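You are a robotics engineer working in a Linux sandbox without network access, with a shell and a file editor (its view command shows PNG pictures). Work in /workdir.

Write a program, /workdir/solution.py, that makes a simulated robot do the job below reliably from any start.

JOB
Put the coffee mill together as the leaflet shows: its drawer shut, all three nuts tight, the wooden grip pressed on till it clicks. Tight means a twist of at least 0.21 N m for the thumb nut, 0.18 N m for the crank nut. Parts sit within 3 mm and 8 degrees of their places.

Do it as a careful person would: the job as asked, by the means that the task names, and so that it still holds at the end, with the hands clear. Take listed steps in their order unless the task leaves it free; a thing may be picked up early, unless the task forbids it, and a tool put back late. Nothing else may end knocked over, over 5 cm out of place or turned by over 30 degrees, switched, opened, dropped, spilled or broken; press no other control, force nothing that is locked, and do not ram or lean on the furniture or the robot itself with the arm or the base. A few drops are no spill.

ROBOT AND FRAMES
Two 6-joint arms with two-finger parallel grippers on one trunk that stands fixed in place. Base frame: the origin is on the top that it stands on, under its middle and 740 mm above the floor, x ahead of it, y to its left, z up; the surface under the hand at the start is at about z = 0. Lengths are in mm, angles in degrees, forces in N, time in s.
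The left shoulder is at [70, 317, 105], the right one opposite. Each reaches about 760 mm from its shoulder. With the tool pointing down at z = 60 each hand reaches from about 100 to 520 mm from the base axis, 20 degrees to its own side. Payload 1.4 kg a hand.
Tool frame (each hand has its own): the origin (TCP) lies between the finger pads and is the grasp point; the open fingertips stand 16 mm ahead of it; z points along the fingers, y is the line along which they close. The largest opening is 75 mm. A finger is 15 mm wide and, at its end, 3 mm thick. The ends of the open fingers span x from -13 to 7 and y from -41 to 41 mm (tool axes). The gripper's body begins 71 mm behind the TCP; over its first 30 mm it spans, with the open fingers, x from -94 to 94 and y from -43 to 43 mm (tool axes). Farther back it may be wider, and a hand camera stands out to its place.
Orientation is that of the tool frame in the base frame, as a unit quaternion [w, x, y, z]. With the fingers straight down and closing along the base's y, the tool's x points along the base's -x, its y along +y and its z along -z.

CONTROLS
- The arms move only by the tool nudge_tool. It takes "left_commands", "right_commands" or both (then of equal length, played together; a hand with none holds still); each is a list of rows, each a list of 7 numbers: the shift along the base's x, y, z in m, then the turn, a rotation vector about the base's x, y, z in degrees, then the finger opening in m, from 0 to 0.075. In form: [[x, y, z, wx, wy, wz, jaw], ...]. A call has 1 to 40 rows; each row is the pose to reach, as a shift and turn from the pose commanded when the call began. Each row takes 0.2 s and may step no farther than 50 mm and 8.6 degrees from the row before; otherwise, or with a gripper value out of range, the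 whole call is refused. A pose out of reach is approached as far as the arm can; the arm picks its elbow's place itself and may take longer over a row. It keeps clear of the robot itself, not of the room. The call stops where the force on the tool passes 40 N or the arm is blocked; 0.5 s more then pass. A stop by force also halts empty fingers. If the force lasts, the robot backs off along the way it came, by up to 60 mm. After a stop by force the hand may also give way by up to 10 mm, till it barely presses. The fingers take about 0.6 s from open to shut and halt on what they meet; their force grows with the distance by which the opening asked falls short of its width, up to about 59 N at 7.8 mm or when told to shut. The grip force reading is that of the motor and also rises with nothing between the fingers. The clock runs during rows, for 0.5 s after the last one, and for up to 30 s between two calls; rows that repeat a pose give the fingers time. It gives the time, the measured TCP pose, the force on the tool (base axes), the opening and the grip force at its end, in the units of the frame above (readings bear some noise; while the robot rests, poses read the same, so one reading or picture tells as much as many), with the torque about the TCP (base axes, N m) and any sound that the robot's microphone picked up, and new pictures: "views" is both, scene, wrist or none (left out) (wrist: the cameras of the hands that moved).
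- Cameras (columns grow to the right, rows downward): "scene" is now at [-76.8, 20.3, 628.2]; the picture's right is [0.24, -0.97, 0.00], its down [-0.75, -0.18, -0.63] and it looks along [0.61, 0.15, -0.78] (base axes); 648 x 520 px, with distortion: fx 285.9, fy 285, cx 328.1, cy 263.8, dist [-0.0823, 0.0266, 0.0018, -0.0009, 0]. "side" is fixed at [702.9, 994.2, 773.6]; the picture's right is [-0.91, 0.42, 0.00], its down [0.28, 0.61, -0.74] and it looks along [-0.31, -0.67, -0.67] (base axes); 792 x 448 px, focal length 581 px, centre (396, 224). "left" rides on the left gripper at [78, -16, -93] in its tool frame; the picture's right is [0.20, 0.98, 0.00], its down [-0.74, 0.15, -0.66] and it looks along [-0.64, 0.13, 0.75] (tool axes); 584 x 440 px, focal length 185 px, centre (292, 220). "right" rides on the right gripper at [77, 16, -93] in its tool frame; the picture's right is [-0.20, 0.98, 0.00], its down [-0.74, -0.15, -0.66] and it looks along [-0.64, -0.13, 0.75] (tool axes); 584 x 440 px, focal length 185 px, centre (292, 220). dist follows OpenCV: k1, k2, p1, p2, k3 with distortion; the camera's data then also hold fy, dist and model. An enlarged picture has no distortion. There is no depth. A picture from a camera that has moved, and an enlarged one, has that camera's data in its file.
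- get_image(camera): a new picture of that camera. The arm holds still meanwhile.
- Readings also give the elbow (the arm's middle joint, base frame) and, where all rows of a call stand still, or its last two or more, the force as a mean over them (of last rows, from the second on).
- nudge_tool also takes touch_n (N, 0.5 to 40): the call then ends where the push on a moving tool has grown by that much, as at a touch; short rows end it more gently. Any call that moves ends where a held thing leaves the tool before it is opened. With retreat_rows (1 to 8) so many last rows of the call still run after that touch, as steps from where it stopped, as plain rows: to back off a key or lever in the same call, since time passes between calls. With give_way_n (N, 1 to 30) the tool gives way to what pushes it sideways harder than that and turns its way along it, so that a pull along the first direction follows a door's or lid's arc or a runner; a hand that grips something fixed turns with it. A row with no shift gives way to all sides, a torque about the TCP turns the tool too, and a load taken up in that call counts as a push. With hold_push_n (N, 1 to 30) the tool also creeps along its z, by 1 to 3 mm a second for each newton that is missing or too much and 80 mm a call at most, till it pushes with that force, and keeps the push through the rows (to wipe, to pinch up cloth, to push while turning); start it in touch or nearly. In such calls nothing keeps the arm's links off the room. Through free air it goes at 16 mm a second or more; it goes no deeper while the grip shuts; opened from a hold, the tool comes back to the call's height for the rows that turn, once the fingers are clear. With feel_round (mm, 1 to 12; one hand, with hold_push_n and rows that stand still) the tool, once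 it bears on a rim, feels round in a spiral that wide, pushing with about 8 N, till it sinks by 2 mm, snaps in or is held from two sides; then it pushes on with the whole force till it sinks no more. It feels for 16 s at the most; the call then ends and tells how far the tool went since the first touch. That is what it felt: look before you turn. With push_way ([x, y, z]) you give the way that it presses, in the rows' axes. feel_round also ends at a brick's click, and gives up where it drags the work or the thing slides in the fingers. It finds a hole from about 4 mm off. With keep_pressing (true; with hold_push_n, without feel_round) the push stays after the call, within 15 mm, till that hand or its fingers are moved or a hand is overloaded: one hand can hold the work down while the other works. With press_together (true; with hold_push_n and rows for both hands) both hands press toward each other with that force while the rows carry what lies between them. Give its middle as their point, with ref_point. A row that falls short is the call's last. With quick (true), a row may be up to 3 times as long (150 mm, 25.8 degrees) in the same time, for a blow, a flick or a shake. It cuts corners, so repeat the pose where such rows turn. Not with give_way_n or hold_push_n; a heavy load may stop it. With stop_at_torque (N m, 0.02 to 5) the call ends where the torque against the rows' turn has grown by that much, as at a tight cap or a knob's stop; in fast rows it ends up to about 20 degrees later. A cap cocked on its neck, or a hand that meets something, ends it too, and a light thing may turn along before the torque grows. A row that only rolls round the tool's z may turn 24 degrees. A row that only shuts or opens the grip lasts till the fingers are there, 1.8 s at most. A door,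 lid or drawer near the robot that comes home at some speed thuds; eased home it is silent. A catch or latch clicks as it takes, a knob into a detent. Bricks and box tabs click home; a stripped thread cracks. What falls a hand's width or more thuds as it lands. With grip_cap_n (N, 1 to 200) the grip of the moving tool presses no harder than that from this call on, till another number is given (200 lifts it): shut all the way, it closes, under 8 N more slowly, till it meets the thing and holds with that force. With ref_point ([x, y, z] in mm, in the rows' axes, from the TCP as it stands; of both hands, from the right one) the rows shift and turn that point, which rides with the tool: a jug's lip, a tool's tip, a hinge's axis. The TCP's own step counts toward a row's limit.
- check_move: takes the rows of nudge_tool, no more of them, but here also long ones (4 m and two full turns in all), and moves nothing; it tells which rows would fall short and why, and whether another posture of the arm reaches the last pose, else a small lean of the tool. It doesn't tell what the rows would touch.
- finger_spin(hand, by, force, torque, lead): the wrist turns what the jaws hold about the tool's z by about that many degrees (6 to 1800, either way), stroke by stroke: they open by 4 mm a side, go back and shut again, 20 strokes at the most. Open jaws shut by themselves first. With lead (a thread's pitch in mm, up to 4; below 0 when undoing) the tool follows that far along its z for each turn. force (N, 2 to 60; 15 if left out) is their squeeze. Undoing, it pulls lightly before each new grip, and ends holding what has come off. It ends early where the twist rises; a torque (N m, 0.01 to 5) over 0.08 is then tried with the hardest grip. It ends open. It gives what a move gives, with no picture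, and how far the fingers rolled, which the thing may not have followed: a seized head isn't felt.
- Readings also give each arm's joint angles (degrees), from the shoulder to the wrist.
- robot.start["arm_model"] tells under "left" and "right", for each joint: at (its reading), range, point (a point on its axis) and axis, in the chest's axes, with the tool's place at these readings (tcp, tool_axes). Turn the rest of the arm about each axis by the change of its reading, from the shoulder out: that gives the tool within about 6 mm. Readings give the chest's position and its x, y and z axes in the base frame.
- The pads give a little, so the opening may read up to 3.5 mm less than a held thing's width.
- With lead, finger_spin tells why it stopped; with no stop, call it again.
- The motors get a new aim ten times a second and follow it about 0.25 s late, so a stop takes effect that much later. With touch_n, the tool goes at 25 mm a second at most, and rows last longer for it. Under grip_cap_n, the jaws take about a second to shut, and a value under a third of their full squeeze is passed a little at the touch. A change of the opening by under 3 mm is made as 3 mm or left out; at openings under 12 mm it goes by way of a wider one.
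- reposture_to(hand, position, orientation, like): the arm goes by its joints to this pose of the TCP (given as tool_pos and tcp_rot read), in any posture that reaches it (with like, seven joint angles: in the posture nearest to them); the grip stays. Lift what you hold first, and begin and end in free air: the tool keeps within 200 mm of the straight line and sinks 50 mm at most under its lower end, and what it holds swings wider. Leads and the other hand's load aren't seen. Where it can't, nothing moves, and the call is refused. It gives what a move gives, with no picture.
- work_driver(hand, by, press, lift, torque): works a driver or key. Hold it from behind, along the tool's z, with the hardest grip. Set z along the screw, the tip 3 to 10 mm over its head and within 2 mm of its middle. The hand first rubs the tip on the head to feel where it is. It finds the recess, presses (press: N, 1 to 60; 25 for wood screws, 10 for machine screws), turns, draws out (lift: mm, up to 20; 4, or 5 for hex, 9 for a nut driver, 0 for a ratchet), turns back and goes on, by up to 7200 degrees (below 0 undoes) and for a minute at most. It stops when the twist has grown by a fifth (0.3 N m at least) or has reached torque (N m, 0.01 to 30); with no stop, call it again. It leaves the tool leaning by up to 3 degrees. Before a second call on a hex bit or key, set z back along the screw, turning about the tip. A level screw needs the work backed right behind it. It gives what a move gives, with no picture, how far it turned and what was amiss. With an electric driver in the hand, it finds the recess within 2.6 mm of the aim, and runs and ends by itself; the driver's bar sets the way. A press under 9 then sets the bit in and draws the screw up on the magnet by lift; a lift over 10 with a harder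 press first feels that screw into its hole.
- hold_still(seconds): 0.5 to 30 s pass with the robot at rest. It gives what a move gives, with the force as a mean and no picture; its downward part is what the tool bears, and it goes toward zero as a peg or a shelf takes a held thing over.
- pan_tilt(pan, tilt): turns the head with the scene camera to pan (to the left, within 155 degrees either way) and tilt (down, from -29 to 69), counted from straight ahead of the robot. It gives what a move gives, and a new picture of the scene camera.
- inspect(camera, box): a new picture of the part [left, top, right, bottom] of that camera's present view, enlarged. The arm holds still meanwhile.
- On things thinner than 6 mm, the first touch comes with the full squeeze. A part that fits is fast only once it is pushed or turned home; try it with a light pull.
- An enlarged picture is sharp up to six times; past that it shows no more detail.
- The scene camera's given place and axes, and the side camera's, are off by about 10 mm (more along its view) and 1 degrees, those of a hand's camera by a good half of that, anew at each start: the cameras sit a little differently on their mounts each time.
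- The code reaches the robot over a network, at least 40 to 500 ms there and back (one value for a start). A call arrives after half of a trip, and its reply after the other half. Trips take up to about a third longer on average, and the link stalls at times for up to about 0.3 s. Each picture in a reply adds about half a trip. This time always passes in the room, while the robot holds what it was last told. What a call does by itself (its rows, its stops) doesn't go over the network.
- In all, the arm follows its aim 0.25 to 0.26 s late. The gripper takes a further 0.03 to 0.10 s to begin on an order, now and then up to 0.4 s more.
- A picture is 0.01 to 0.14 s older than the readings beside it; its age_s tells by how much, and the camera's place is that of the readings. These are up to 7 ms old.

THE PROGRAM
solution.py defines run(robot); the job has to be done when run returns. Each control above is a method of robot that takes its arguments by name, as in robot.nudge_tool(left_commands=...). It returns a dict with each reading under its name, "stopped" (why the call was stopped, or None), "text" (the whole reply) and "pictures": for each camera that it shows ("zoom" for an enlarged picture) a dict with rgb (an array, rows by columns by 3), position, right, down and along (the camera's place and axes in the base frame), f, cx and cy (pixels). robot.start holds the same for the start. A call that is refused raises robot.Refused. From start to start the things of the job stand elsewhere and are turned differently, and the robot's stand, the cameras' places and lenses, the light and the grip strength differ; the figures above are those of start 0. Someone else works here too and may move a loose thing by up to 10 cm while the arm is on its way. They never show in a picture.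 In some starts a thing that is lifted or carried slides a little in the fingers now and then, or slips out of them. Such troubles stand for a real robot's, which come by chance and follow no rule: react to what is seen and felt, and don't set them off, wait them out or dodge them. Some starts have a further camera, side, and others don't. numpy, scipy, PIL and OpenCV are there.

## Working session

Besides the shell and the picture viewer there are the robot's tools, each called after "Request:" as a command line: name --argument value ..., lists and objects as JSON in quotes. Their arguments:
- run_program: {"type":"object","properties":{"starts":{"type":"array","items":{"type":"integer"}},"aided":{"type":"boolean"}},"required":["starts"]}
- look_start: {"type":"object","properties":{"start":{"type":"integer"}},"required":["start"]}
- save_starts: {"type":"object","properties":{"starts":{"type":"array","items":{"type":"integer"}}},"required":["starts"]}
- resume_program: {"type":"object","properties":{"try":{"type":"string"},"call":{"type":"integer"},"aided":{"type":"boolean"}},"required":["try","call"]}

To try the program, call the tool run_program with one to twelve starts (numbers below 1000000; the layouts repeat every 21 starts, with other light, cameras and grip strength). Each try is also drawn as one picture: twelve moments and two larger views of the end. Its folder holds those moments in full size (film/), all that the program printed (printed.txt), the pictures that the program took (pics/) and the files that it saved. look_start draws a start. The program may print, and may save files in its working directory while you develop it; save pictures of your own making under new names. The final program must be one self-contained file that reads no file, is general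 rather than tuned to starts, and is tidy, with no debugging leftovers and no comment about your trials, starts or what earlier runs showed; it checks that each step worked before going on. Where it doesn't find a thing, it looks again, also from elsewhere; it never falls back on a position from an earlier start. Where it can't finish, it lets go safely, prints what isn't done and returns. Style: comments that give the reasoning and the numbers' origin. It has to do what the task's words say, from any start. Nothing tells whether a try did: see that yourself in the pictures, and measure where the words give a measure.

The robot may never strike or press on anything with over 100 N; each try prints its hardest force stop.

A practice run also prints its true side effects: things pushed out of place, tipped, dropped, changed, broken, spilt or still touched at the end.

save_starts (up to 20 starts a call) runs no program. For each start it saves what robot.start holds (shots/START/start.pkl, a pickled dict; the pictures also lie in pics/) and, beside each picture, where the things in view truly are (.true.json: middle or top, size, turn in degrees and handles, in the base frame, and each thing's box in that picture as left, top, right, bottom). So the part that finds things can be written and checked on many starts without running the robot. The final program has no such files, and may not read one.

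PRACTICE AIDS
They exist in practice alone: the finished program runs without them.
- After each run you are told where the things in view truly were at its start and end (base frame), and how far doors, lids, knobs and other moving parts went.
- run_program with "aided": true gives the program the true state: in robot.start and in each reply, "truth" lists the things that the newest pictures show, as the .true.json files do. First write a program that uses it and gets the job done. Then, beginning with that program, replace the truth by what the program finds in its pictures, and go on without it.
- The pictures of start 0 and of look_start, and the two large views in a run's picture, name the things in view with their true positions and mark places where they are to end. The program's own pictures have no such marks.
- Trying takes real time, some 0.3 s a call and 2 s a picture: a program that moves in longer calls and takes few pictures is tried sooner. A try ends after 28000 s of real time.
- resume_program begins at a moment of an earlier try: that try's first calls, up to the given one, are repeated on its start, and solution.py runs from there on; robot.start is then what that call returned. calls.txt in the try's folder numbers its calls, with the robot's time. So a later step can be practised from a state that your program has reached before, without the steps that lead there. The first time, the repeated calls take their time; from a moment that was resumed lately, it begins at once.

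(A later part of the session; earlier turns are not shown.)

```bash
cd /workdir; cat src/a_geom.py src/c_parts.py
```

```text
import itertools
import math
import time

import cv2
import numpy as np
from scipy import ndimage, optimize
from scipy.spatial.transform import Rotation

# --------------------------------------------------------------------------------------
# Poses. A pose is a 4 x 4 matrix; lengths are in mm and angles in degrees throughout.
# --------------------------------------------------------------------------------------

X, Y, Z = np.eye(3)


def vec(*values):
    return np.array(values, float)


def unit(v):
    v = np.asarray(v, float)
    return v / (np.linalg.norm(v) + 1e-12)


def norm(v):
    return float(np.linalg.norm(v))


def wrap(angle, period=360.0):
    return (angle + period / 2) % period - period / 2


def rot(rotvec):
    """Rotation matrix of a rotation vector in degrees."""
    return cv2.Rodrigues(np.radians(np.asarray(rotvec, float)))[0]


def rotvec(R):
    return np.degrees(Rotation.from_matrix(R[:3, :3]).as_rotvec())


def rx(a):
    c, s = math.cos(math.radians(a)), math.sin(math.radians(a))
    return np.array([[1, 0, 0], [0, c, -s], [0, s, c]])


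def ry(a):
    c, s = math.cos(math.radians(a)), math.sin(math.radians(a))
    return np.array([[c, 0, s], [0, 1, 0], [-s, 0, c]])


def rz(a):
    c, s = math.cos(math.radians(a)), math.sin(math.radians(a))
    return np.array([[c, -s, 0], [s, c, 0], [0, 0, 1]])


def pose(p=(0, 0, 0), R=None):
    T = np.eye(4)
    T[:3, 3] = p
    if R is not None:
        T[:3, :3] = R
    return T


def flat(x, y, yaw=0.0, z=0.0):
    """Pose of a thing that stands upright."""
    return pose((x, y, z), rz(yaw))


def inv(T):
    return pose(-T[:3, :3].T @ T[:3, 3], T[:3, :3].T)


def apply(T, points):
    return np.asarray(points, float) @ T[:3, :3].T + T[:3, 3]


def shifted(T, shift):
    return pose(T[:3, 3] + shift, T[:3, :3])


def turned(T, turn, about):
    """T turned by a rotation vector (base axes) about a point."""
    R = rot(turn)
    return pose(about + R @ (T[:3, 3] - about), R @ T[:3, :3])


def between(A, B, share):
    turn = rotvec(B[:3, :3] @ A[:3, :3].T)
    return pose(A[:3, 3] + share * (B[:3, 3] - A[:3, 3]), rot(share * turn) @ A[:3, :3])


def apart(A, B):
    """Distance and angle between two poses."""
    return norm(A[:3, 3] - B[:3, 3]), norm(rotvec(A[:3, :3] @ B[:3, :3].T))


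def heading(v):
    return math.degrees(math.atan2(v[1], v[0]))


def along(angle):
    return rz(angle)[:, 0]


def yaw_of(T):
    return heading(T[:3, 0])


def tilt_of(T):
    return math.degrees(math.acos(np.clip(T[2, 2], -1, 1)))


def tool_rot(facing, lean=0.0):
    """Tool axes with the jaws closing level. The hand camera looks toward `facing`; a positive
    lean tips the fingers that way too (camera low), a negative one lifts the camera."""
    return rz(facing) @ ry(180 - lean)


# --------------------------------------------------------------------------------------
# Arm kinematics. The link lengths and ranges are those of robot.start["arm_model"].
# Joints, alike for both arms: azimuth, shoulder, elbow, wrist pitch, wrist yaw, roll.
# --------------------------------------------------------------------------------------

SIDES = ("left", "right")
ARM_FOOT = {"left": vec(60, 300, 105), "right": vec(60, -300, 105)}
SHOULDER_OUT, UPPER_ARM, FOREARM, WRIST = 20.0, 264.0, vec(-60, 0, 245), 74.0
HAND = vec(44, 0, 166.3)            # the TCP, from where the wrist's yaw and roll axes cross
FOREARM_LENGTH = norm(FOREARM)
FOREARM_BEND = math.degrees(math.atan2(-FOREARM[0], FOREARM[2]))
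# The elbow is straight at FOREARM_BEND; it is kept 10 degrees short of that, where the arm
# could no longer follow a row outward. The rest stay 4 degrees inside their stops.
JOINT_LOW = vec(-144, -84, FOREARM_BEND + 10, -84, -80, -114)
JOINT_HIGH = vec(144, 114, 171, 85, 80, 114)


def joints_from_reading(side, angles):
    sign = -1 if side == "left" else 1
    return vec(sign * angles[0], angles[1], angles[3], angles[4], sign * (angles[5] - 90), sign * angles[6])


def arm_points(side, q):
    """Shoulder, elbow, wrist, the wrist's crossing point, and the tool's pose."""
    R = rz(q[0])
    shoulder = ARM_FOOT[side] + R[:, 0] * SHOULDER_OUT
    elbow = shoulder + R @ ry(q[1])[:, 2] * UPPER_ARM
    wrist = elbow + R @ ry(q[1] + q[2]) @ FOREARM
    R = R @ ry(q[1] + q[2] + q[3])
    cross = wrist + R[:, 2] * WRIST
    R = R @ rx(q[4]) @ rz(q[5])
    return shoulder, elbow, wrist, cross, pose(cross + R @ HAND, R)


def forward(side, q):
    return arm_points(side, q)[4]


def solve_arm(side, T):
    """Joint angles for a tool pose, whatever their ranges; None if the arm is too short."""
    d = T[:3, 3] - T[:3, :3] @ HAND - ARM_FOOT[side]
    azimuth = heading(d)
    M = rz(-azimuth) @ T[:3, :3]
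    yaw = math.asin(max(-1.0, min(1.0, -M[1, 2])))
    pitch = math.atan2(M[0, 2], M[2, 2]) % (2 * math.pi)
    roll = math.atan2(M[1, 0], M[1, 1])
    out = math.hypot(d[0], d[1]) - SHOULDER_OUT - WRIST * math.sin(pitch)
    up = d[2] - WRIST * math.cos(pitch)
    cosine = (out ** 2 + up ** 2 - UPPER_ARM ** 2 - FOREARM_LENGTH ** 2) / (2 * UPPER_ARM * FOREARM_LENGTH)
    if abs(cosine) > 1:
        return None
    bend = math.acos(cosine)
    shoulder = math.atan2(out, up) - math.atan2(FOREARM_LENGTH * math.sin(bend), UPPER_ARM + FOREARM_LENGTH * cosine)
    shoulder, elbow = math.degrees(shoulder), math.degrees(bend) + FOREARM_BEND
    return vec(azimuth, shoulder, elbow, math.degrees(pitch) - shoulder - elbow, math.degrees(yaw), math.degrees(roll))


def slack(side, T):
    """Degrees that the tightest joint has left at this tool pose; below 0 it is out of reach."""
    q = solve_arm(side, T)
    return -99.0 if q is None else float(min((q - JOINT_LOW).min(), (JOINT_HIGH - q).min()))


# --------------------------------------------------------------------------------------
# The mill's parts. Sizes were measured by fitting these meshes to enlarged pictures.
# A part's frame lies at the bottom of its bore, z up. For keeping clear of it, a part is a
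# few upright blocks: (x, y, half length, half width, rounding, bottom, top).
# --------------------------------------------------------------------------------------

CASE_TOP, HEX_FLOOR, STUD_OUT, STUD_TOP = 89.0, 81.0, 60.0, 109.0
SPINDLE_FOOT, SPINDLE_LENGTH, SQUARE_TOP = 65.0, 141.0, 128.0
SPINDLE_IN_BLOCK, CRANK_THROW = 10.0, 70.0


def post(radius, low, high, x=0.0, y=0.0):
    return x, y, 0, 0, radius, low, high


def slab(x0, x1, y0, y1, low, high, rounding=0.0):
    return (x0 + x1) / 2, (y0 + y1) / 2, (x1 - x0) / 2 - rounding, (y1 - y0) / 2 - rounding, rounding, low, high


def ring(radius, height, paint):
    """Its edges are chamfered, so they show 0.65 mm inside its true height."""
    return lathe([(radius, 0.65), (radius, height - 0.65), (4.8, height - 0.65), (4.8, 0.65)], paint)


def stadium(x0, x1, radius):
    return np.array([vec(x, 0) + radius * along(a + turn)[:2] for x, turn in ((x1, 0), (x0, 180))
                     for a in np.linspace(-90, 90, 13)])


def case_mesh():
    plate = rounded(156, 120, 6)
    recess = polygon(37.1, 6, 6)[[0, 1, 1, 1, 1, 2, 2, 2, 2, 3, 3, 4, 4, 4, 4, 5, 5, 5, 5, 0]] + plate * 1e-5
    stud = lathe([(3.9, CASE_TOP), (3.9, STUD_TOP - 1), (2.9, STUD_TOP)], "steel", False, 24)
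    return join([cuboid(-75.5, 75.5, -79.7, 63.7, 0, 14, "plinth"),
                 cuboid(-65.8, -30.3, -54.9, 54.9, 14, 54, "walnut"), cuboid(30.3, 65.8, -54.9, 54.9, 14, 54, "walnut"),
                 cuboid(-65.8, 65.8, -54.9, 54.9, 54, 79, "walnut"), cuboid(-25, 25, -55.4, -54.9, 64.8, 75.3, "label"),
                 loft([level(plate, 81.2), level(plate, CASE_TOP), level(recess, CASE_TOP), level(recess, 79)], "walnut", True),
                 lathe([(7.9, 81), (7.9, 81.2), (4.25, 81.2), (4.25, 81)], "steel"),
                 stud.at(flat(STUD_OUT, 0)), stud.at(flat(-STUD_OUT, 0))])


def drawer_mesh():
    outer = np.array([(-26, 0), (26, 0), (26, 96), (-26, 96)], float)
    inner = np.array([(-22.3, 3.7), (22.3, 3.7), (22.3, 92.3), (-22.3, 92.3)])
    knob = lathe([(5.5, 0), (8.9, 18.5), (5.9, 22.5)], "brass", False, 24)
    return join([loft([level(outer, 0), level(outer, 35.5), level(inner, 35.5), level(inner, 3)], "beech"),
                 cuboid(-35, 35, -7, 0, 0, 44, "beech"), knob.at(pose((0, -7, 23), rx(90)))])


def hopper_mesh():
    cup = lathe([(28.9, 0), (28.9, 5.2), (25.1, 5.2), (28.1, 22), (29, 58.3), (25.5, 58.3), (23.5, 20), (20, 0)], "red")
    lug = prism(stadium(20, STUD_OUT, 14.9), 0, 5.2, "red") + lathe([(4.9, 5.2), (4.9, 5.21)], "red", False).at(flat(STUD_OUT, 0))
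    return join([cup, lug, lug.at(flat(0, 0, 180))])


def crank_mesh():
    hub = circle(11.9, 32)
    hole = polygon(7.2, 4, 32, 45)[np.arange(32) - 4]
    pin = lathe([(10.9, 0), (10.9, 10), (4, 10), (4, 28)], ["iron", "iron", "steel"], False)
    return join([loft([level(hub, 0), level(hub, 13.6), level(hole, 13.6), level(hole, 0)], "iron", True),
                 cuboid(9.6, CRANK_THROW - 8.4, -7, 7, 0, 10, "iron"), pin.at(flat(CRANK_THROW, 0))])


def spindle_mesh():
    return join([lathe([(4, 0), (4, 14), (8, 14), (8, 18)], "steel", False, 24),
                 prism(polygon(6, 4, 4, 45), 18, SQUARE_TOP, "steel"),
                 lathe([(3, SQUARE_TOP), (3, SPINDLE_LENGTH - 0.8), (2.2, SPINDLE_LENGTH)], "steel", False, 24)])


def leaflet_mesh():
    """An A3 board that leans back on a prop."""
    return cuboid(-210, 210, 0, 2, 0, 300, "paper").at(pose(R=rx(-30)))


class Kind:
    """A sort of part. `period` is the turn after which it looks the same, 0 if it is round."""

    def __init__(self, name, mesh, blocks=None, period=0):
        self.name, self.mesh, self.period = name, mesh, period
        low, high = mesh.points.min(0), mesh.points.max(0)
        self.middle, self.height = (low + high) / 2, high[2]
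        self.radius = float(np.linalg.norm(mesh.points[:, :2] - self.middle[:2], axis=1).max())
        self.blocks = np.array(blocks or [post(self.radius, 0, self.height)], float)
        # Its main paint, and the area that this shows from above and a little aside.
        facing = np.maximum(mesh.normals @ unit((0.3, -0.3, 1)), 0) * mesh.areas * (mesh.paints != "mirror")
        self.paint_area, self.paint = max((facing[mesh.paints == paint].sum(), str(paint)) for paint in set(mesh.paints))
        self.stances = [np.eye(4)]


CASE = Kind("mill case", case_mesh(), [slab(-76, 76, -80, 64, 0, 14), slab(-66, 66, -55, 55, 14, 81),
                                       slab(-78, 78, -60, 60, 81, CASE_TOP, 6),
                                       post(4, CASE_TOP, STUD_TOP, STUD_OUT), post(4, CASE_TOP, STUD_TOP, -STUD_OUT)], 360)
LEAFLET = Kind("leaflet", leaflet_mesh(), [slab(-215, 215, 14 * k - 3, 200, 0, 27 * (k + 1)) for k in range(10)], 360)
BLOCK = Kind("spindle's block", prism(rounded(60.2, 60.2, 2, 3), 0, 25.5, "beech"), [slab(-30, 30, -30, 30, 0, 26)], 90)
DRAWER = Kind("drawer", drawer_mesh(), [slab(-26, 26, 0, 96, 0, 36), slab(-35, 35, -7, 0, 0, 44), slab(-9, 9, -30, -7, 14, 32)], 360)
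BURR = Kind("outer burr", loft([level(polygon(35.4, 6), 0), level(polygon(35.4, 6), 21), level(circle(13.9), 21),
                                level(circle(14.1), 0)], ["mirror", "steel", "mirror", "steel"], True), period=60)
SPINDLE = Kind("spindle", spindle_mesh(), [post(8, 14, 18), post(4.5, 0, SPINDLE_LENGTH)], 90)
WASHER = Kind("thrust washer", ring(9.5, 8, "bronze"))
CONE = Kind("cone burr", lathe([(11.9, 0), (11.8, 9), (8, 22), (4.65, 22), (4.65, 0)], ["mirror", "mirror", "steel", "mirror", "steel"]))
SLEEVE = Kind("sleeve", ring(9, 27, "white"))
HOPPER = Kind("hopper", hopper_mesh(), [post(29, 0, 58.5), slab(-75, 75, -15, 15, 0, 5.2, 15)], 180)
THUMB_NUT = Kind("thumb nut", lathe([(8, 0), (8, 4.8), (14.4, 4.8), (14.4, 13.8), (4.4, 13.8), (4.4, 0)], ["brass"] + ["black"] * 5))
COVER = Kind("hopper cover", lathe([(23.7, 0), (23.7, 7), (29, 7), (29, 16), (4.8, 16), (4.8, 0)], "black"))
GRIND_RING = Kind("grind ring", ring(18.5, 12, "brass"))
LOCK_RING = Kind("lock ring", ring(13, 8, "blue"))
CRANK = Kind("crank arm", crank_mesh(), [post(12, 0, 14), slab(0, CRANK_THROW, -7, 7, 0, 10),
                                         post(11, 0, 10, CRANK_THROW), post(4, 10, 28, CRANK_THROW)], 360)
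CRANK_NUT = Kind("crank nut", lathe([(13.7, 0.5), (13.7, 13), (13, 14.3), (10.2, 17.3), (7, 19.1), (2, 20)], ["mirror"] + ["steel"] * 4, False))
GRIP = Kind("wooden grip", lathe([(4, 10), (4.5, 0), (12, 0), (12, 20.1), (13.9, 26), (12.9, 33), (6.8, 38)], ["black"] + ["beech"] * 2 + ["oak"] * 3, False))
GRIP.stances = [pose((0, 0, 12), ry(85.5))]

# --------------------------------------------------------------------------------------
# The hand, in the tool frame. A finger is a plate that widens and thickens toward its root.
# Its sections were fitted to the hand camera's pictures: z; the front edge's x at the inner and
# outer face; the back edge's x; how far the inner face stands back; the thickness.
# --------------------------------------------------------------------------------------

FINGER = np.array([(-60, 11.8, 7.2, -88, 3.5, 26), (-50, 11.8, 7.2, -63.8, 2.95, 21.7), (-28, 11.9, 7.4, -44, 1.75, 12.5),
                   (-11.9, 8, 5.7, -29.7, 0.75, 7.55), (2.4, 10.5, 5.7, -17.3, 0.1, 5), (15.3, 5.4, 5.4, -5.5, 0.1, 2.85)])
FINGER_TIP = vec(0, 0, 15.3)


def finger_mesh(gap):
    """Both fingers at an opening. They are matt black, so only their outline shows."""
    loops = np.array([[(inner, back_off, z), (outer, thick, z), (back, back_off + 3.1 - 0.1 * z, z), (back, back_off, z)]
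                      for z, inner, outer, back, back_off, thick in FINGER])
    one = loft(loops + (0, gap / 2, 0), "black")
    both = one + Mesh(one.points * (1, -1, 1), one.faces[:, ::-1], one.paints)
    both.creased[:] = False
    return both
```

```bash
cd /workdir; cat src/e_bearings.py src/f_room.py src/g_rig.py
```

```text
# --------------------------------------------------------------------------------------
# Calibration. The readings come from the motors, and the cameras sit a little off their
# given places. One Kalman filter learns all of that from pictures of the case and fingers.
# --------------------------------------------------------------------------------------

def gravity_torques(side, q):
    """Rough torques (N m) of the arm's own weight; the joints bend in proportion."""
    shoulder, elbow, wrist, cross, T = arm_points(side, q)
    places = np.array([(shoulder + elbow) / 2, (elbow + wrist) / 2, (wrist + cross) / 2, apply(T, (-40, 0, -100))])
    weights = vec(1.2, 0.9, 0.45, 0.9) * 9.81e-3
    pitch_axis = rz(q[0])[:, 1]
    joints = ((shoulder, pitch_axis), (elbow, pitch_axis), (wrist, pitch_axis), (cross, T[:3, :3] @ along(-q[5])), (cross, T[:3, 2]))
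    torques = np.zeros(6)
    for k, (point, axis) in enumerate(joints):
        moment = weights[min(k, 3):] @ (places[min(k, 3):] - point)
        torques[k + 1] = moment[0] * axis[1] - moment[1] * axis[0]
    return torques


def offset_pose(six):
    return pose(six[:3], rot(six[3:]))


def difference(A, B, pivot):
    """The step (shift, turn about the pivot) that takes B to A."""
    M = A @ inv(B)
    return np.r_[apply(M, pivot) - pivot, rotvec(M)]


class Viewpoint:
    """A camera's pose, with the readings from which it follows."""

    def __init__(self, name, given, bearings):
        self.name, self.given, self.camera = name, given, bearings.camera(name, given)


class Bearings:
    """The filter's state: for each arm 6 joint offsets, 6 sags and 6 numbers of its camera's
    mount; 6 for the scene camera; and the case's x, y and yaw, which serves as the landmark."""

    ARM = {"left": 0, "right": 18}
    SCENE, PLACE = np.arange(36, 42), np.arange(42, 45)

    def __init__(self, mounts):
        self.mounts = mounts
        # The spreads are those that the robot's description gives. The sag (degrees per N m)
        # shows in the wrist's small motors; 0.45 was measured on its pitch.
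        mean = np.r_[np.zeros(6), 0, 0, 0, 0.45, 0.35, 0, np.zeros(6)]
        arm = np.r_[1.2, 1.0, 1.0, 1.3, 1.8, 3.0, 0, 0.08, 0.1, 0.1, 0.25, 0.2, 4, 4, 9, 0.4, 0.4, 0.4]
        self.x = np.r_[mean, mean, np.zeros(9)]
        self.P = np.diag(np.r_[arm, arm, 8, 8, 16, 0.8, 0.8, 0.8, 0, 0, 0] ** 2)

    def bend(self, side, q, x=None):
        own = (self.x if x is None else x)[self.ARM[side]:]
        return own[:6] + own[6:12] * gravity_torques(side, q)

    def tool(self, side, q, x=None):
        """Where the tool truly is when the joints read q."""
        return forward(side, q + self.bend(side, q, x))

    def reading_for(self, side, true_q):
        return true_q - self.bend(side, true_q - self.bend(side, true_q))

    def mount(self, side, x=None):
        first = self.ARM[side] + 12
        return self.mounts[side] @ offset_pose((self.x if x is None else x)[first:first + 6])

    def camera(self, name, given, x=None):
        """A camera's true pose; `given` is the scene camera's given pose, or an arm's joints."""
        if name == "scene":
            return given @ offset_pose((self.x if x is None else x)[self.SCENE])
        return self.tool(name, given, x) @ self.mount(name, x)

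    def case(self, x=None):
        return flat(*(self.x if x is None else x)[self.PLACE])

    def forget_case(self, T, shift, turn):
        """The case has moved, to about T."""
        self.x[self.PLACE] = T[0, 3], T[1, 3], yaw_of(T)
        self.P[self.PLACE], self.P[:, self.PLACE] = 0, 0
        self.loosen_case(shift, turn)

    def loosen_case(self, shift, turn):
        self.P[self.PLACE, self.PLACE] += vec(shift, shift, turn) ** 2

    def seeming(self, view, placed, pivot):
        """Where a thing at placed(x) should seem to be in this view, and how that changes with x."""
        def seems(x):
            return view.camera @ inv(self.camera(view.name, view.given, x)) @ placed(x)

        T = seems(self.x)
        own = self.SCENE if view.name == "scene" else self.ARM[view.name] + np.arange(18)
        H = np.zeros((6, len(self.x)))
        for k in np.r_[own, self.PLACE]:
            H[:, k] = difference(seems(self.x + 0.01 * np.eye(len(self.x))[k]), T, pivot) / 0.01
        return T, H

    def doubt(self, view, placed, pivot):
        """Covariance of where a thing at placed(x) may seem to be."""
        H = self.seeming(view, placed, pivot)[1]
        return H @ self.P @ H.T + self.jitter(view, pivot)

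    @staticmethod
    def jitter(view, pivot):
        """What the filter can't explain: 0.3 mm and 0.1 degrees of the camera's pose in each picture."""
        lever = np.eye(6)
        lever[:3, 3:] = np.cross(np.eye(3), pivot - view.camera[:3, 3]).T * np.pi / 180
        return lever @ spread(0.3, 0.1) @ lever.T

    def learn(self, view, mesh, placed, others=(), noise=None, least=0.5):
        """Fit a mesh where placed(x) has it and take the result in. Gives the fit, or None."""
        pivot = apply(placed(self.x), mesh.points.mean(0))
        noise = self.jitter(view, pivot) if noise is None else noise
        before = self.x.copy()
        for round_ in range(3):
            T, H = self.seeming(view, placed, pivot)
            S = H @ self.P @ H.T + noise
            if round_ == 0:
                fit = locate(view, mesh, T, S, pivot, others, tries=4, restarts=24)
            else:
                fit = refine([view], mesh, T, S, pivot, others)
            if fit.cover < least or fit.count < 60 or fit.strain > 7:
                self.x = before
                return None
            gain = self.P @ H.T @ np.linalg.inv(S)
            self.x = self.x + gain @ fit.step
            # A long step isn't linear, so it is taken again from where it led.
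            if norm(fit.step[:3]) * norm(fit.step[3:]) < 4:
                break
        self.P = self.P - gain @ (S - fit.covariance) @ gain.T
        return fit


# --------------------------------------------------------------------------------------
# Keeping clear. The arm is a heap of balls (x, y, z, radius); everything else is blocks.
# --------------------------------------------------------------------------------------

def finger_balls():
    balls = []
    for z in (13.9, 10, 5, 0, -6, -13, -21, -30, -40, -50):
        front, back, thick = (np.interp(z, FINGER[:, 0], FINGER[:, k]) for k in (2, 3, 5))
        radius = thick / 2
        count = int((front - back) / max(5, 1.5 * radius)) + 1
        balls += [(x, radius, z, radius) for x in np.linspace(back + 0.7 * radius, front - 0.7 * radius, count)]
    return np.array(balls + [(x, 16, -60, 12) for x in np.linspace(-84, -4, 6)])


FINGER_BALLS = finger_balls()
# The rack housing and the motor behind it, each with 3 mm to spare.
BODY_BALLS = np.array([(x, y, -74, 15) for x in np.linspace(-79, -9, 5) for y in np.linspace(-34, 34, 5)]
                      + [(-44, 0, z, 34) for z in (-100, -125, -150)] + [(-76, 0, -105, 20)])
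# What is always there: the head's pole, and the arms' columns and foot plates.
POLE = [post(45, 0, 70), post(28, 70, 700)]
FOOT = [post(52, 0, 150), slab(-40, 40, -103, 103, 0, 14)]
FIXTURES = [lathe([(52, 0), (52, 20), (28, 70)], "black", False, 12), lathe([(26, z) for z in range(0, 560, 60)], "black", False, 12).at(pose(R=ry(-16)))] + [
    mesh.at(flat(*ARM_FOOT[side][:2])) for side in SIDES
    for mesh in (cuboid(-37, 37, -101, 101, 0, 8, "black"), lathe([(56, 0), (56, 150)], "black", False, 12))]
SPHERE = np.array([unit(v) for v in itertools.product((-1, 0, 1), repeat=3) if any(v)])


def hand_balls(gap, camera):
    one = FINGER_BALLS + (0, gap / 2, 0, 0)
    stalk = [(*(vec(-16, 0, -110) * (1 - share) + camera * share), 8) for share in np.linspace(0.1, 0.85, 7)]
    return np.vstack([one, one * (1, -1, 1, 1), BODY_BALLS, stalk, [(*(camera + (5, 0, -6)), 19)]])


def link_balls(side, q):
    """Balls of the upper arm, forearm and wrist, with 8 mm to spare; and the tool's pose."""
    shoulder, elbow, wrist, cross, T = arm_points(side, q)
    knee = elbow + rz(q[0]) @ ry(q[1] + q[2]) @ vec(FOREARM[0], 0, 55)
    steps = np.linspace(0, 1, 5)[:, None]
    centres = np.vstack([shoulder + (0.2 + 0.8 * steps) * (elbow - shoulder), knee + steps * (wrist - knee), (wrist + cross) / 2, cross])
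    return np.c_[centres, [50] * 5 + [42] * 5 + [45, 45]], T


def placed_blocks(blocks, T):
    """Blocks in the base frame: x, y, cosine, sine, half length, half width, rounding, bottom, top."""
    blocks = np.asarray(blocks, float)
    centres = apply(T, np.c_[blocks[:, :2], np.zeros(len(blocks))])
    return np.c_[centres[:, :2], np.tile(T[:2, 0], (len(blocks), 1)), blocks[:, 2:5], blocks[:, 5:] + T[2, 3]]


def gaps_to(blocks, balls):
    """The distance from each ball (rows) to each block (columns); below 0 they overlap."""
    dx, dy = balls[:, :1] - blocks[:, 0], balls[:, 1:2] - blocks[:, 1]
    u = np.abs(dx * blocks[:, 2] + dy * blocks[:, 3]) - blocks[:, 4]
    v = np.abs(dy * blocks[:, 2] - dx * blocks[:, 3]) - blocks[:, 5]
    aside = np.hypot(np.maximum(u, 0), np.maximum(v, 0)) + np.minimum(np.maximum(u, v), 0) - blocks[:, 6]
    above = np.maximum(blocks[:, 7] - balls[:, 2:3], balls[:, 2:3] - blocks[:, 8])
    return np.hypot(np.maximum(aside, 0), np.maximum(above, 0)) + np.minimum(np.maximum(aside, above), 0) - balls[:, 3:]


def least_gap(balls, others):
    return float((np.linalg.norm(balls[:, None, :3] - others[:, :3], axis=2) - balls[:, 3:] - others[:, 3]).min())


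def balls_of(kind):
    """Balls that fill a part's blocks, for when it is carried."""
    balls = []
    for x, y, a, b, rounding, low, high in kind.blocks:
        half = vec(a + rounding, b + rounding, (high - low) / 2)
        radius = min(half.min(), 12)
        grid = [np.linspace(-h + radius, h - radius, math.ceil((h - radius) / max(radius, 6)) + 1) for h in half]
        for u, v, w in itertools.product(*grid):
            out = math.hypot(u, v) / max(rounding - radius, 1e-6) if a == b == 0 else 0
            balls.append((x + u / max(out, 1), y + v / max(out, 1), (low + high) / 2 + w, radius))
    return np.array(balls)


class Room:
    """What one arm has to keep clear of, and paths through it."""

    def __init__(self, side, camera, blocks, other_arm, limits=()):
        self.side, self.camera, self.other_arm = side, camera, other_arm
        other = ARM_FOOT[SIDES[side == "left"]]
        self.solids = np.vstack([placed_blocks(POLE, np.eye(4)), placed_blocks(FOOT, flat(*other[:2])), *blocks])
        self.blocks = np.vstack([self.solids, *limits])
        self.own_foot = placed_blocks(FOOT, flat(*ARM_FOOT[side][:2]))
        self._hands = {}

    def at_joints(self, q, gap, load=None):
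        """The least clearance of the arm at these true joint angles; `load` is balls in the tool frame."""
        if gap not in self._hands:
            self._hands[gap] = hand_balls(gap, self.camera)
        hand = self._hands[gap] if load is None else np.vstack([self._hands[gap], load])
        links, T = link_balls(self.side, q)
        hand = np.c_[apply(T, hand[:, :3]), hand[:, 3]]
        balls = np.vstack([hand, links])
        reach = self.blocks[:, 4:7].sum(1) + 60
        near = ((self.blocks[:, :2] + reach[:, None] > balls[:, :2].min(0)) & (self.blocks[:, :2] - reach[:, None] < balls[:, :2].max(0))).all(1)
        gaps = [(balls[:, 2] - balls[:, 3]).min(), gaps_to(self.own_foot, hand).min() - 10, least_gap(hand[-40:], links[:4]) - 5]
        # With the wrist over its own column, the controller no longer knows which way to swing.
        gaps.append(((links[[9, 11], :2] - ARM_FOOT[self.side][:2]) @ along(q[0])[:2]).min() - 50)
        if near.any():
            gaps.append(gaps_to(self.blocks[near], balls).min())
        if self.other_arm is not None:
            gaps.append(least_gap(balls[::2], self.other_arm) - 15)
        return float(min(gaps))

    def at(self, T, gap, load=None):
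        """The clearance at a tool pose; -99 if it is out of reach."""
        q = solve_arm(self.side, T)
        return -99.0 if q is None or (q < JOINT_LOW).any() or (q > JOINT_HIGH).any() else self.at_joints(q, gap, load)

    def free_run(self, a, b, gap, load, margin):
        """Whether the straight run between two sets of joint angles keeps the margin."""
        # The most that any point of the arm moves, in mm for each degree of each joint.
        travel = float(np.abs(b - a) @ vec(11, 11, 8, 5, 3.5, 2.2))
        done = 0.0
        while done < travel:
            clear = self.at_joints(a + (b - a) * done / travel, gap, load)
            if clear < margin:
                return False
            done += max(6.0, min(clear, 60) - margin / 2)
        return True

    def path(self, a, b, gap, load=None, margin=18):
        """Joint angles to pass through from a to b, or None. Grows a tree from each end."""
        # The ends may lie close to things, so each first rises to where the margin holds.
        ends = [self.way_out(q, gap, load, margin) for q in (a, b)]
        margin = min(margin, *(self.at_joints(end[-1], gap, load) - 1 for end in ends))
        if margin < 2:
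            return None

        def free(p, q):
            return self.free_run(p, q, gap, load, margin)

        dice = np.random.default_rng(0)
        trees = [[[end[-1]]] for end in ends]
        way = [ends[0][-1], ends[1][-1]] if free(ends[0][-1], ends[1][-1]) else None
        for attempt in range(600):
            if way:
                break
            # Halfway and higher is tried first; later the guesses stray ever farther.
            guess = a + (b - a) * dice.uniform(-0.1, 1.1, 6) + dice.normal(0, min(8 + attempt, 40), 6) - vec(0, 20, 5, 15, 0, 0) * dice.uniform(0, 1.5)
            guess = np.clip(guess, JOINT_LOW, JOINT_HIGH)
            if self.at_joints(guess, gap, load) < margin:
                continue
            grown = []
            for tree in trees:
                branch = min(tree, key=lambda branch: norm(branch[-1] - guess))
                if free(branch[-1], guess):
                    tree.append(branch + [guess])
                    grown.append(tree[-1])
            if len(grown) == 2:
                way = grown[0] + grown[1][-2::-1]
        if way is None:
            return None
        short = [way[0]]
        while len(way) > 1:
            way = way[next(k for k in range(len(way) - 1, 0, -1) if k == 1 or free(way[0], way[k])):]
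            short.append(way[0])
        return ends[0][:-1] + short + ends[1][-2::-1]

    def way_out(self, q, gap, load, margin):
        """Short steps from q, each to more clearance, till the margin holds."""
        way, clear = [q], self.at_joints(q, gap, load)
        while clear < margin + 2 and len(way) < 12:
            T = forward(self.side, way[-1])
            inward = unit((ARM_FOOT[self.side] - T[:3, 3]) * (1, 1, 0))
            steps = [shifted(T, 8 * unit(d)) for d in (Z, -T[:3, 2], Z + inward, inward, Z - inward, Z + T[:3, 1], Z - T[:3, 1])]
            gained, best = max(((self.at(step, gap, load), step) for step in steps), key=lambda pair: pair[0])
            if gained < clear + 0.3:
                break
            way.append(solve_arm(self.side, best))
            clear = gained
        return way


# --------------------------------------------------------------------------------------
# The robot. Callers give and get true poses; the calibration turns them into readings.
# --------------------------------------------------------------------------------------

class Trouble(Exception):
    """A step didn't work as planned."""


class Arm:
    def __init__(self, side, rig):
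        self.side, self.rig = side, rig
        self.q = self.aim = self.gap = self.force = None      # read joints, commanded pose
        self.jaw = 75.0                                        # commanded opening
        self.held, self.hold = None, None                      # the thing, and its pose in the tool frame

    def take(self, reply):
        w, *xyz = reply[self.side + "_tcp_rot"]
        R = Rotation.from_quat([*xyz, w]).as_matrix()
        by_joints = forward(self.side, joints_from_reading(self.side, reply[self.side + "_joint angles"]))
        # Both readings of the orientation are rounded, so their mean is better than either.
        self.read = pose(reply[self.side + "_tool_pos"], between(pose(R=R), by_joints, 0.5)[:3, :3])
        q = solve_arm(self.side, self.read)
        self.q = joints_from_reading(self.side, reply[self.side + "_joint angles"]) if q is None else q
        self.gap, self.force = reply[self.side + "_finger_gap"], np.array(reply[self.side + "_force"])
        if self.aim is None:
            self.aim = self.read

    @property
    def T(self):
        return self.rig.bearings.tool(self.side, self.q)

    @property
    def true_q(self):
        return self.q + self.rig.bearings.bend(self.side, self.q)

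    @property
    def aimed(self):
        """The true pose that the present command stands for."""
        q = solve_arm(self.side, self.aim)
        return self.rig.bearings.tool(self.side, self.q if q is None else q)

    def command_for(self, T):
        q = solve_arm(self.side, T)
        if q is None:
            raise Trouble("a pose is out of reach")
        return forward(self.side, self.rig.bearings.reading_for(self.side, q))

    def play(self, aims, jaws=None, pressing=False, **options):
        """Send commanded poses as rows, with an opening for each."""
        jaws = np.broadcast_to(self.jaw if jaws is None else jaws, len(aims))
        for first in range(0, len(aims), 40):
            part = list(zip(aims[first:first + 40], jaws[first:first + 40]))
            rows = [[float(v) for v in (*(A[:3, 3] - self.aim[:3, 3]) / 1000, *rotvec(A @ inv(self.aim)), np.clip(jaw, 0, 75) / 1000)]
                    for A, jaw in part]
            reply = self.rig.take(self.rig.robot.nudge_tool(**{self.side + "_commands": rows}, **options))
            self.aim, self.jaw = part[-1][0], float(part[-1][1])
            distance, angle = apart(self.aim, self.read)
            if reply["stopped"] or "out of reach" in reply["text"] and (distance > 70 or angle > 20 or not pressing and distance > 15):
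                self.aim = self.read
                raise Trouble(reply["stopped"] or "the arm couldn't follow")
        return reply

    def glide(self, aims, pace=1.0, jaw=None, rest=0):
        """Run through commanded poses, easing in and out. At pace 1 a row is 40 mm or 7.5 degrees."""
        aims = [self.aim] + list(aims)
        marks = np.cumsum([0] + [max(d / 40, a / 7.5, 1e-6) for d, a in map(apart, aims, aims[1:])]) / pace
        rows = []
        for start, end in itertools.pairwise(np.linspace(0, marks[-1], math.ceil(marks[-1] / 33) + 1)):
            count = math.ceil(end - start + min(2.0, 1.5 * (end - start)))
            speeds = np.minimum(1, np.minimum(np.arange(count) + 1, count - np.arange(count)) / 3)
            for mark in start + (end - start) * np.cumsum(speeds) / speeds.sum():
                k = min(max(np.searchsorted(marks, mark), 1), len(aims) - 1)
                rows.append(between(aims[k - 1], aims[k], (mark - marks[k - 1]) / (marks[k] - marks[k - 1])))
        return self.play(rows + rows[-1:] * rest, jaw)

    def line(self, *poses, speed=100, jaw=None, rest=0):
        """Straight lines through true poses, at up to `speed` mm/s."""
        return self.glide([self.command_for(T) for T in poses], speed / 200, jaw, rest)

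    def follow(self, path, pace=1.0, jaw=None, rest=0):
        """Along a path of true joint angles."""
        dense = [a + (b - a) * share for a, b in itertools.pairwise(path)
                 for share in np.linspace(0, 1, math.ceil(np.abs(b - a).max() / 4) + 2)[1:]]
        return self.glide([forward(self.side, self.rig.bearings.reading_for(self.side, q)) for q in dense], pace, jaw, rest)

    def trim(self, share=1.0):
        """Rows are relative, so a load's droop is made good by counting from where the hand is."""
        self.aim = between(self.aim, self.read, share)

    def grip(self, jaw, **options):
        return self.play([self.aim] * 2, jaw, **options)


class Rig:
    def __init__(self, robot):
        self.robot = robot
        self.arms = {side: Arm(side, self) for side in SIDES}
        self.take(robot.start)
        self.lenses = dict(robot.start["pictures"])
        self.bearings = Bearings({side: inv(self.arms[side].read) @ camera_pose(self.lenses[side]) for side in SIDES})

    def take(self, reply):
        for arm in self.arms.values():
            if arm.side + "_tool_pos" in reply:
                arm.take(reply)
        return reply

    def turn_head(self, pan, tilt):
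        reply = self.take(self.robot.pan_tilt(pan=float(pan), tilt=float(np.clip(tilt, -29, 69))))
        self.lenses["scene"] = reply["pictures"]["scene"]

    def given(self, name):
        return camera_pose(self.lenses["scene"]) if name == "scene" else self.arms[name].q.copy()

    def box_around(self, name, points):
        """The box of that camera's picture that holds these points, of the picture's own shape."""
        lens = self.lenses[name]
        size = vec(*lens["rgb"].shape[1::-1])
        if points is None:
            return [0, 0, *size]
        local = apply(inv(self.bearings.camera(name, self.given(name))), points)
        rays = np.clip(local[:, :2] / np.maximum(local[:, 2:], 10), -1.7, 1.7)
        k1, k2 = lens.get("dist", (0, 0))[:2]
        squares = (rays ** 2).sum(1, keepdims=True)
        at = rays * (1 + k1 * squares + k2 * squares ** 2) * lens["f"] + (lens["cx"], lens["cy"])
        low, high = np.clip(at.min(0), 0, size), np.clip(at.max(0), 0, size)
        half = size / 2 * np.clip(((high - low) / size).max(), 1 / 6, 1)      # sharp up to six times
        middle = np.clip((low + high) / 2, half, size - half)
        return [*(middle - half), *(middle + half)]

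    def look(self, name, points=None, around=0.0):
        """A picture, enlarged to show these points with `around` mm to spare."""
        if points is not None:
            points = np.atleast_2d(points)
            points = (points[::len(points) // 200 + 1, None] + around * np.vstack([np.eye(3), -np.eye(3)])).reshape(-1, 3)
        box = [float(v) for v in self.box_around(name, points)]
        picture = self.robot.inspect(camera=name, box=box)["pictures"]["zoom"]
        given = camera_pose(picture) if name == "scene" else self.given(name)
        view = View(picture, self.bearings.camera(name, given))
        view.name, view.given = name, given
        if name != "scene":
            view.hiders = [finger_mesh(self.arms[name].gap).at(inv(self.bearings.mount(name)))]
        return view

    def renew(self, view):
        """Bring a view's camera pose up to date with the calibration."""
        view.camera = self.bearings.camera(view.name, view.given)
        return view
```

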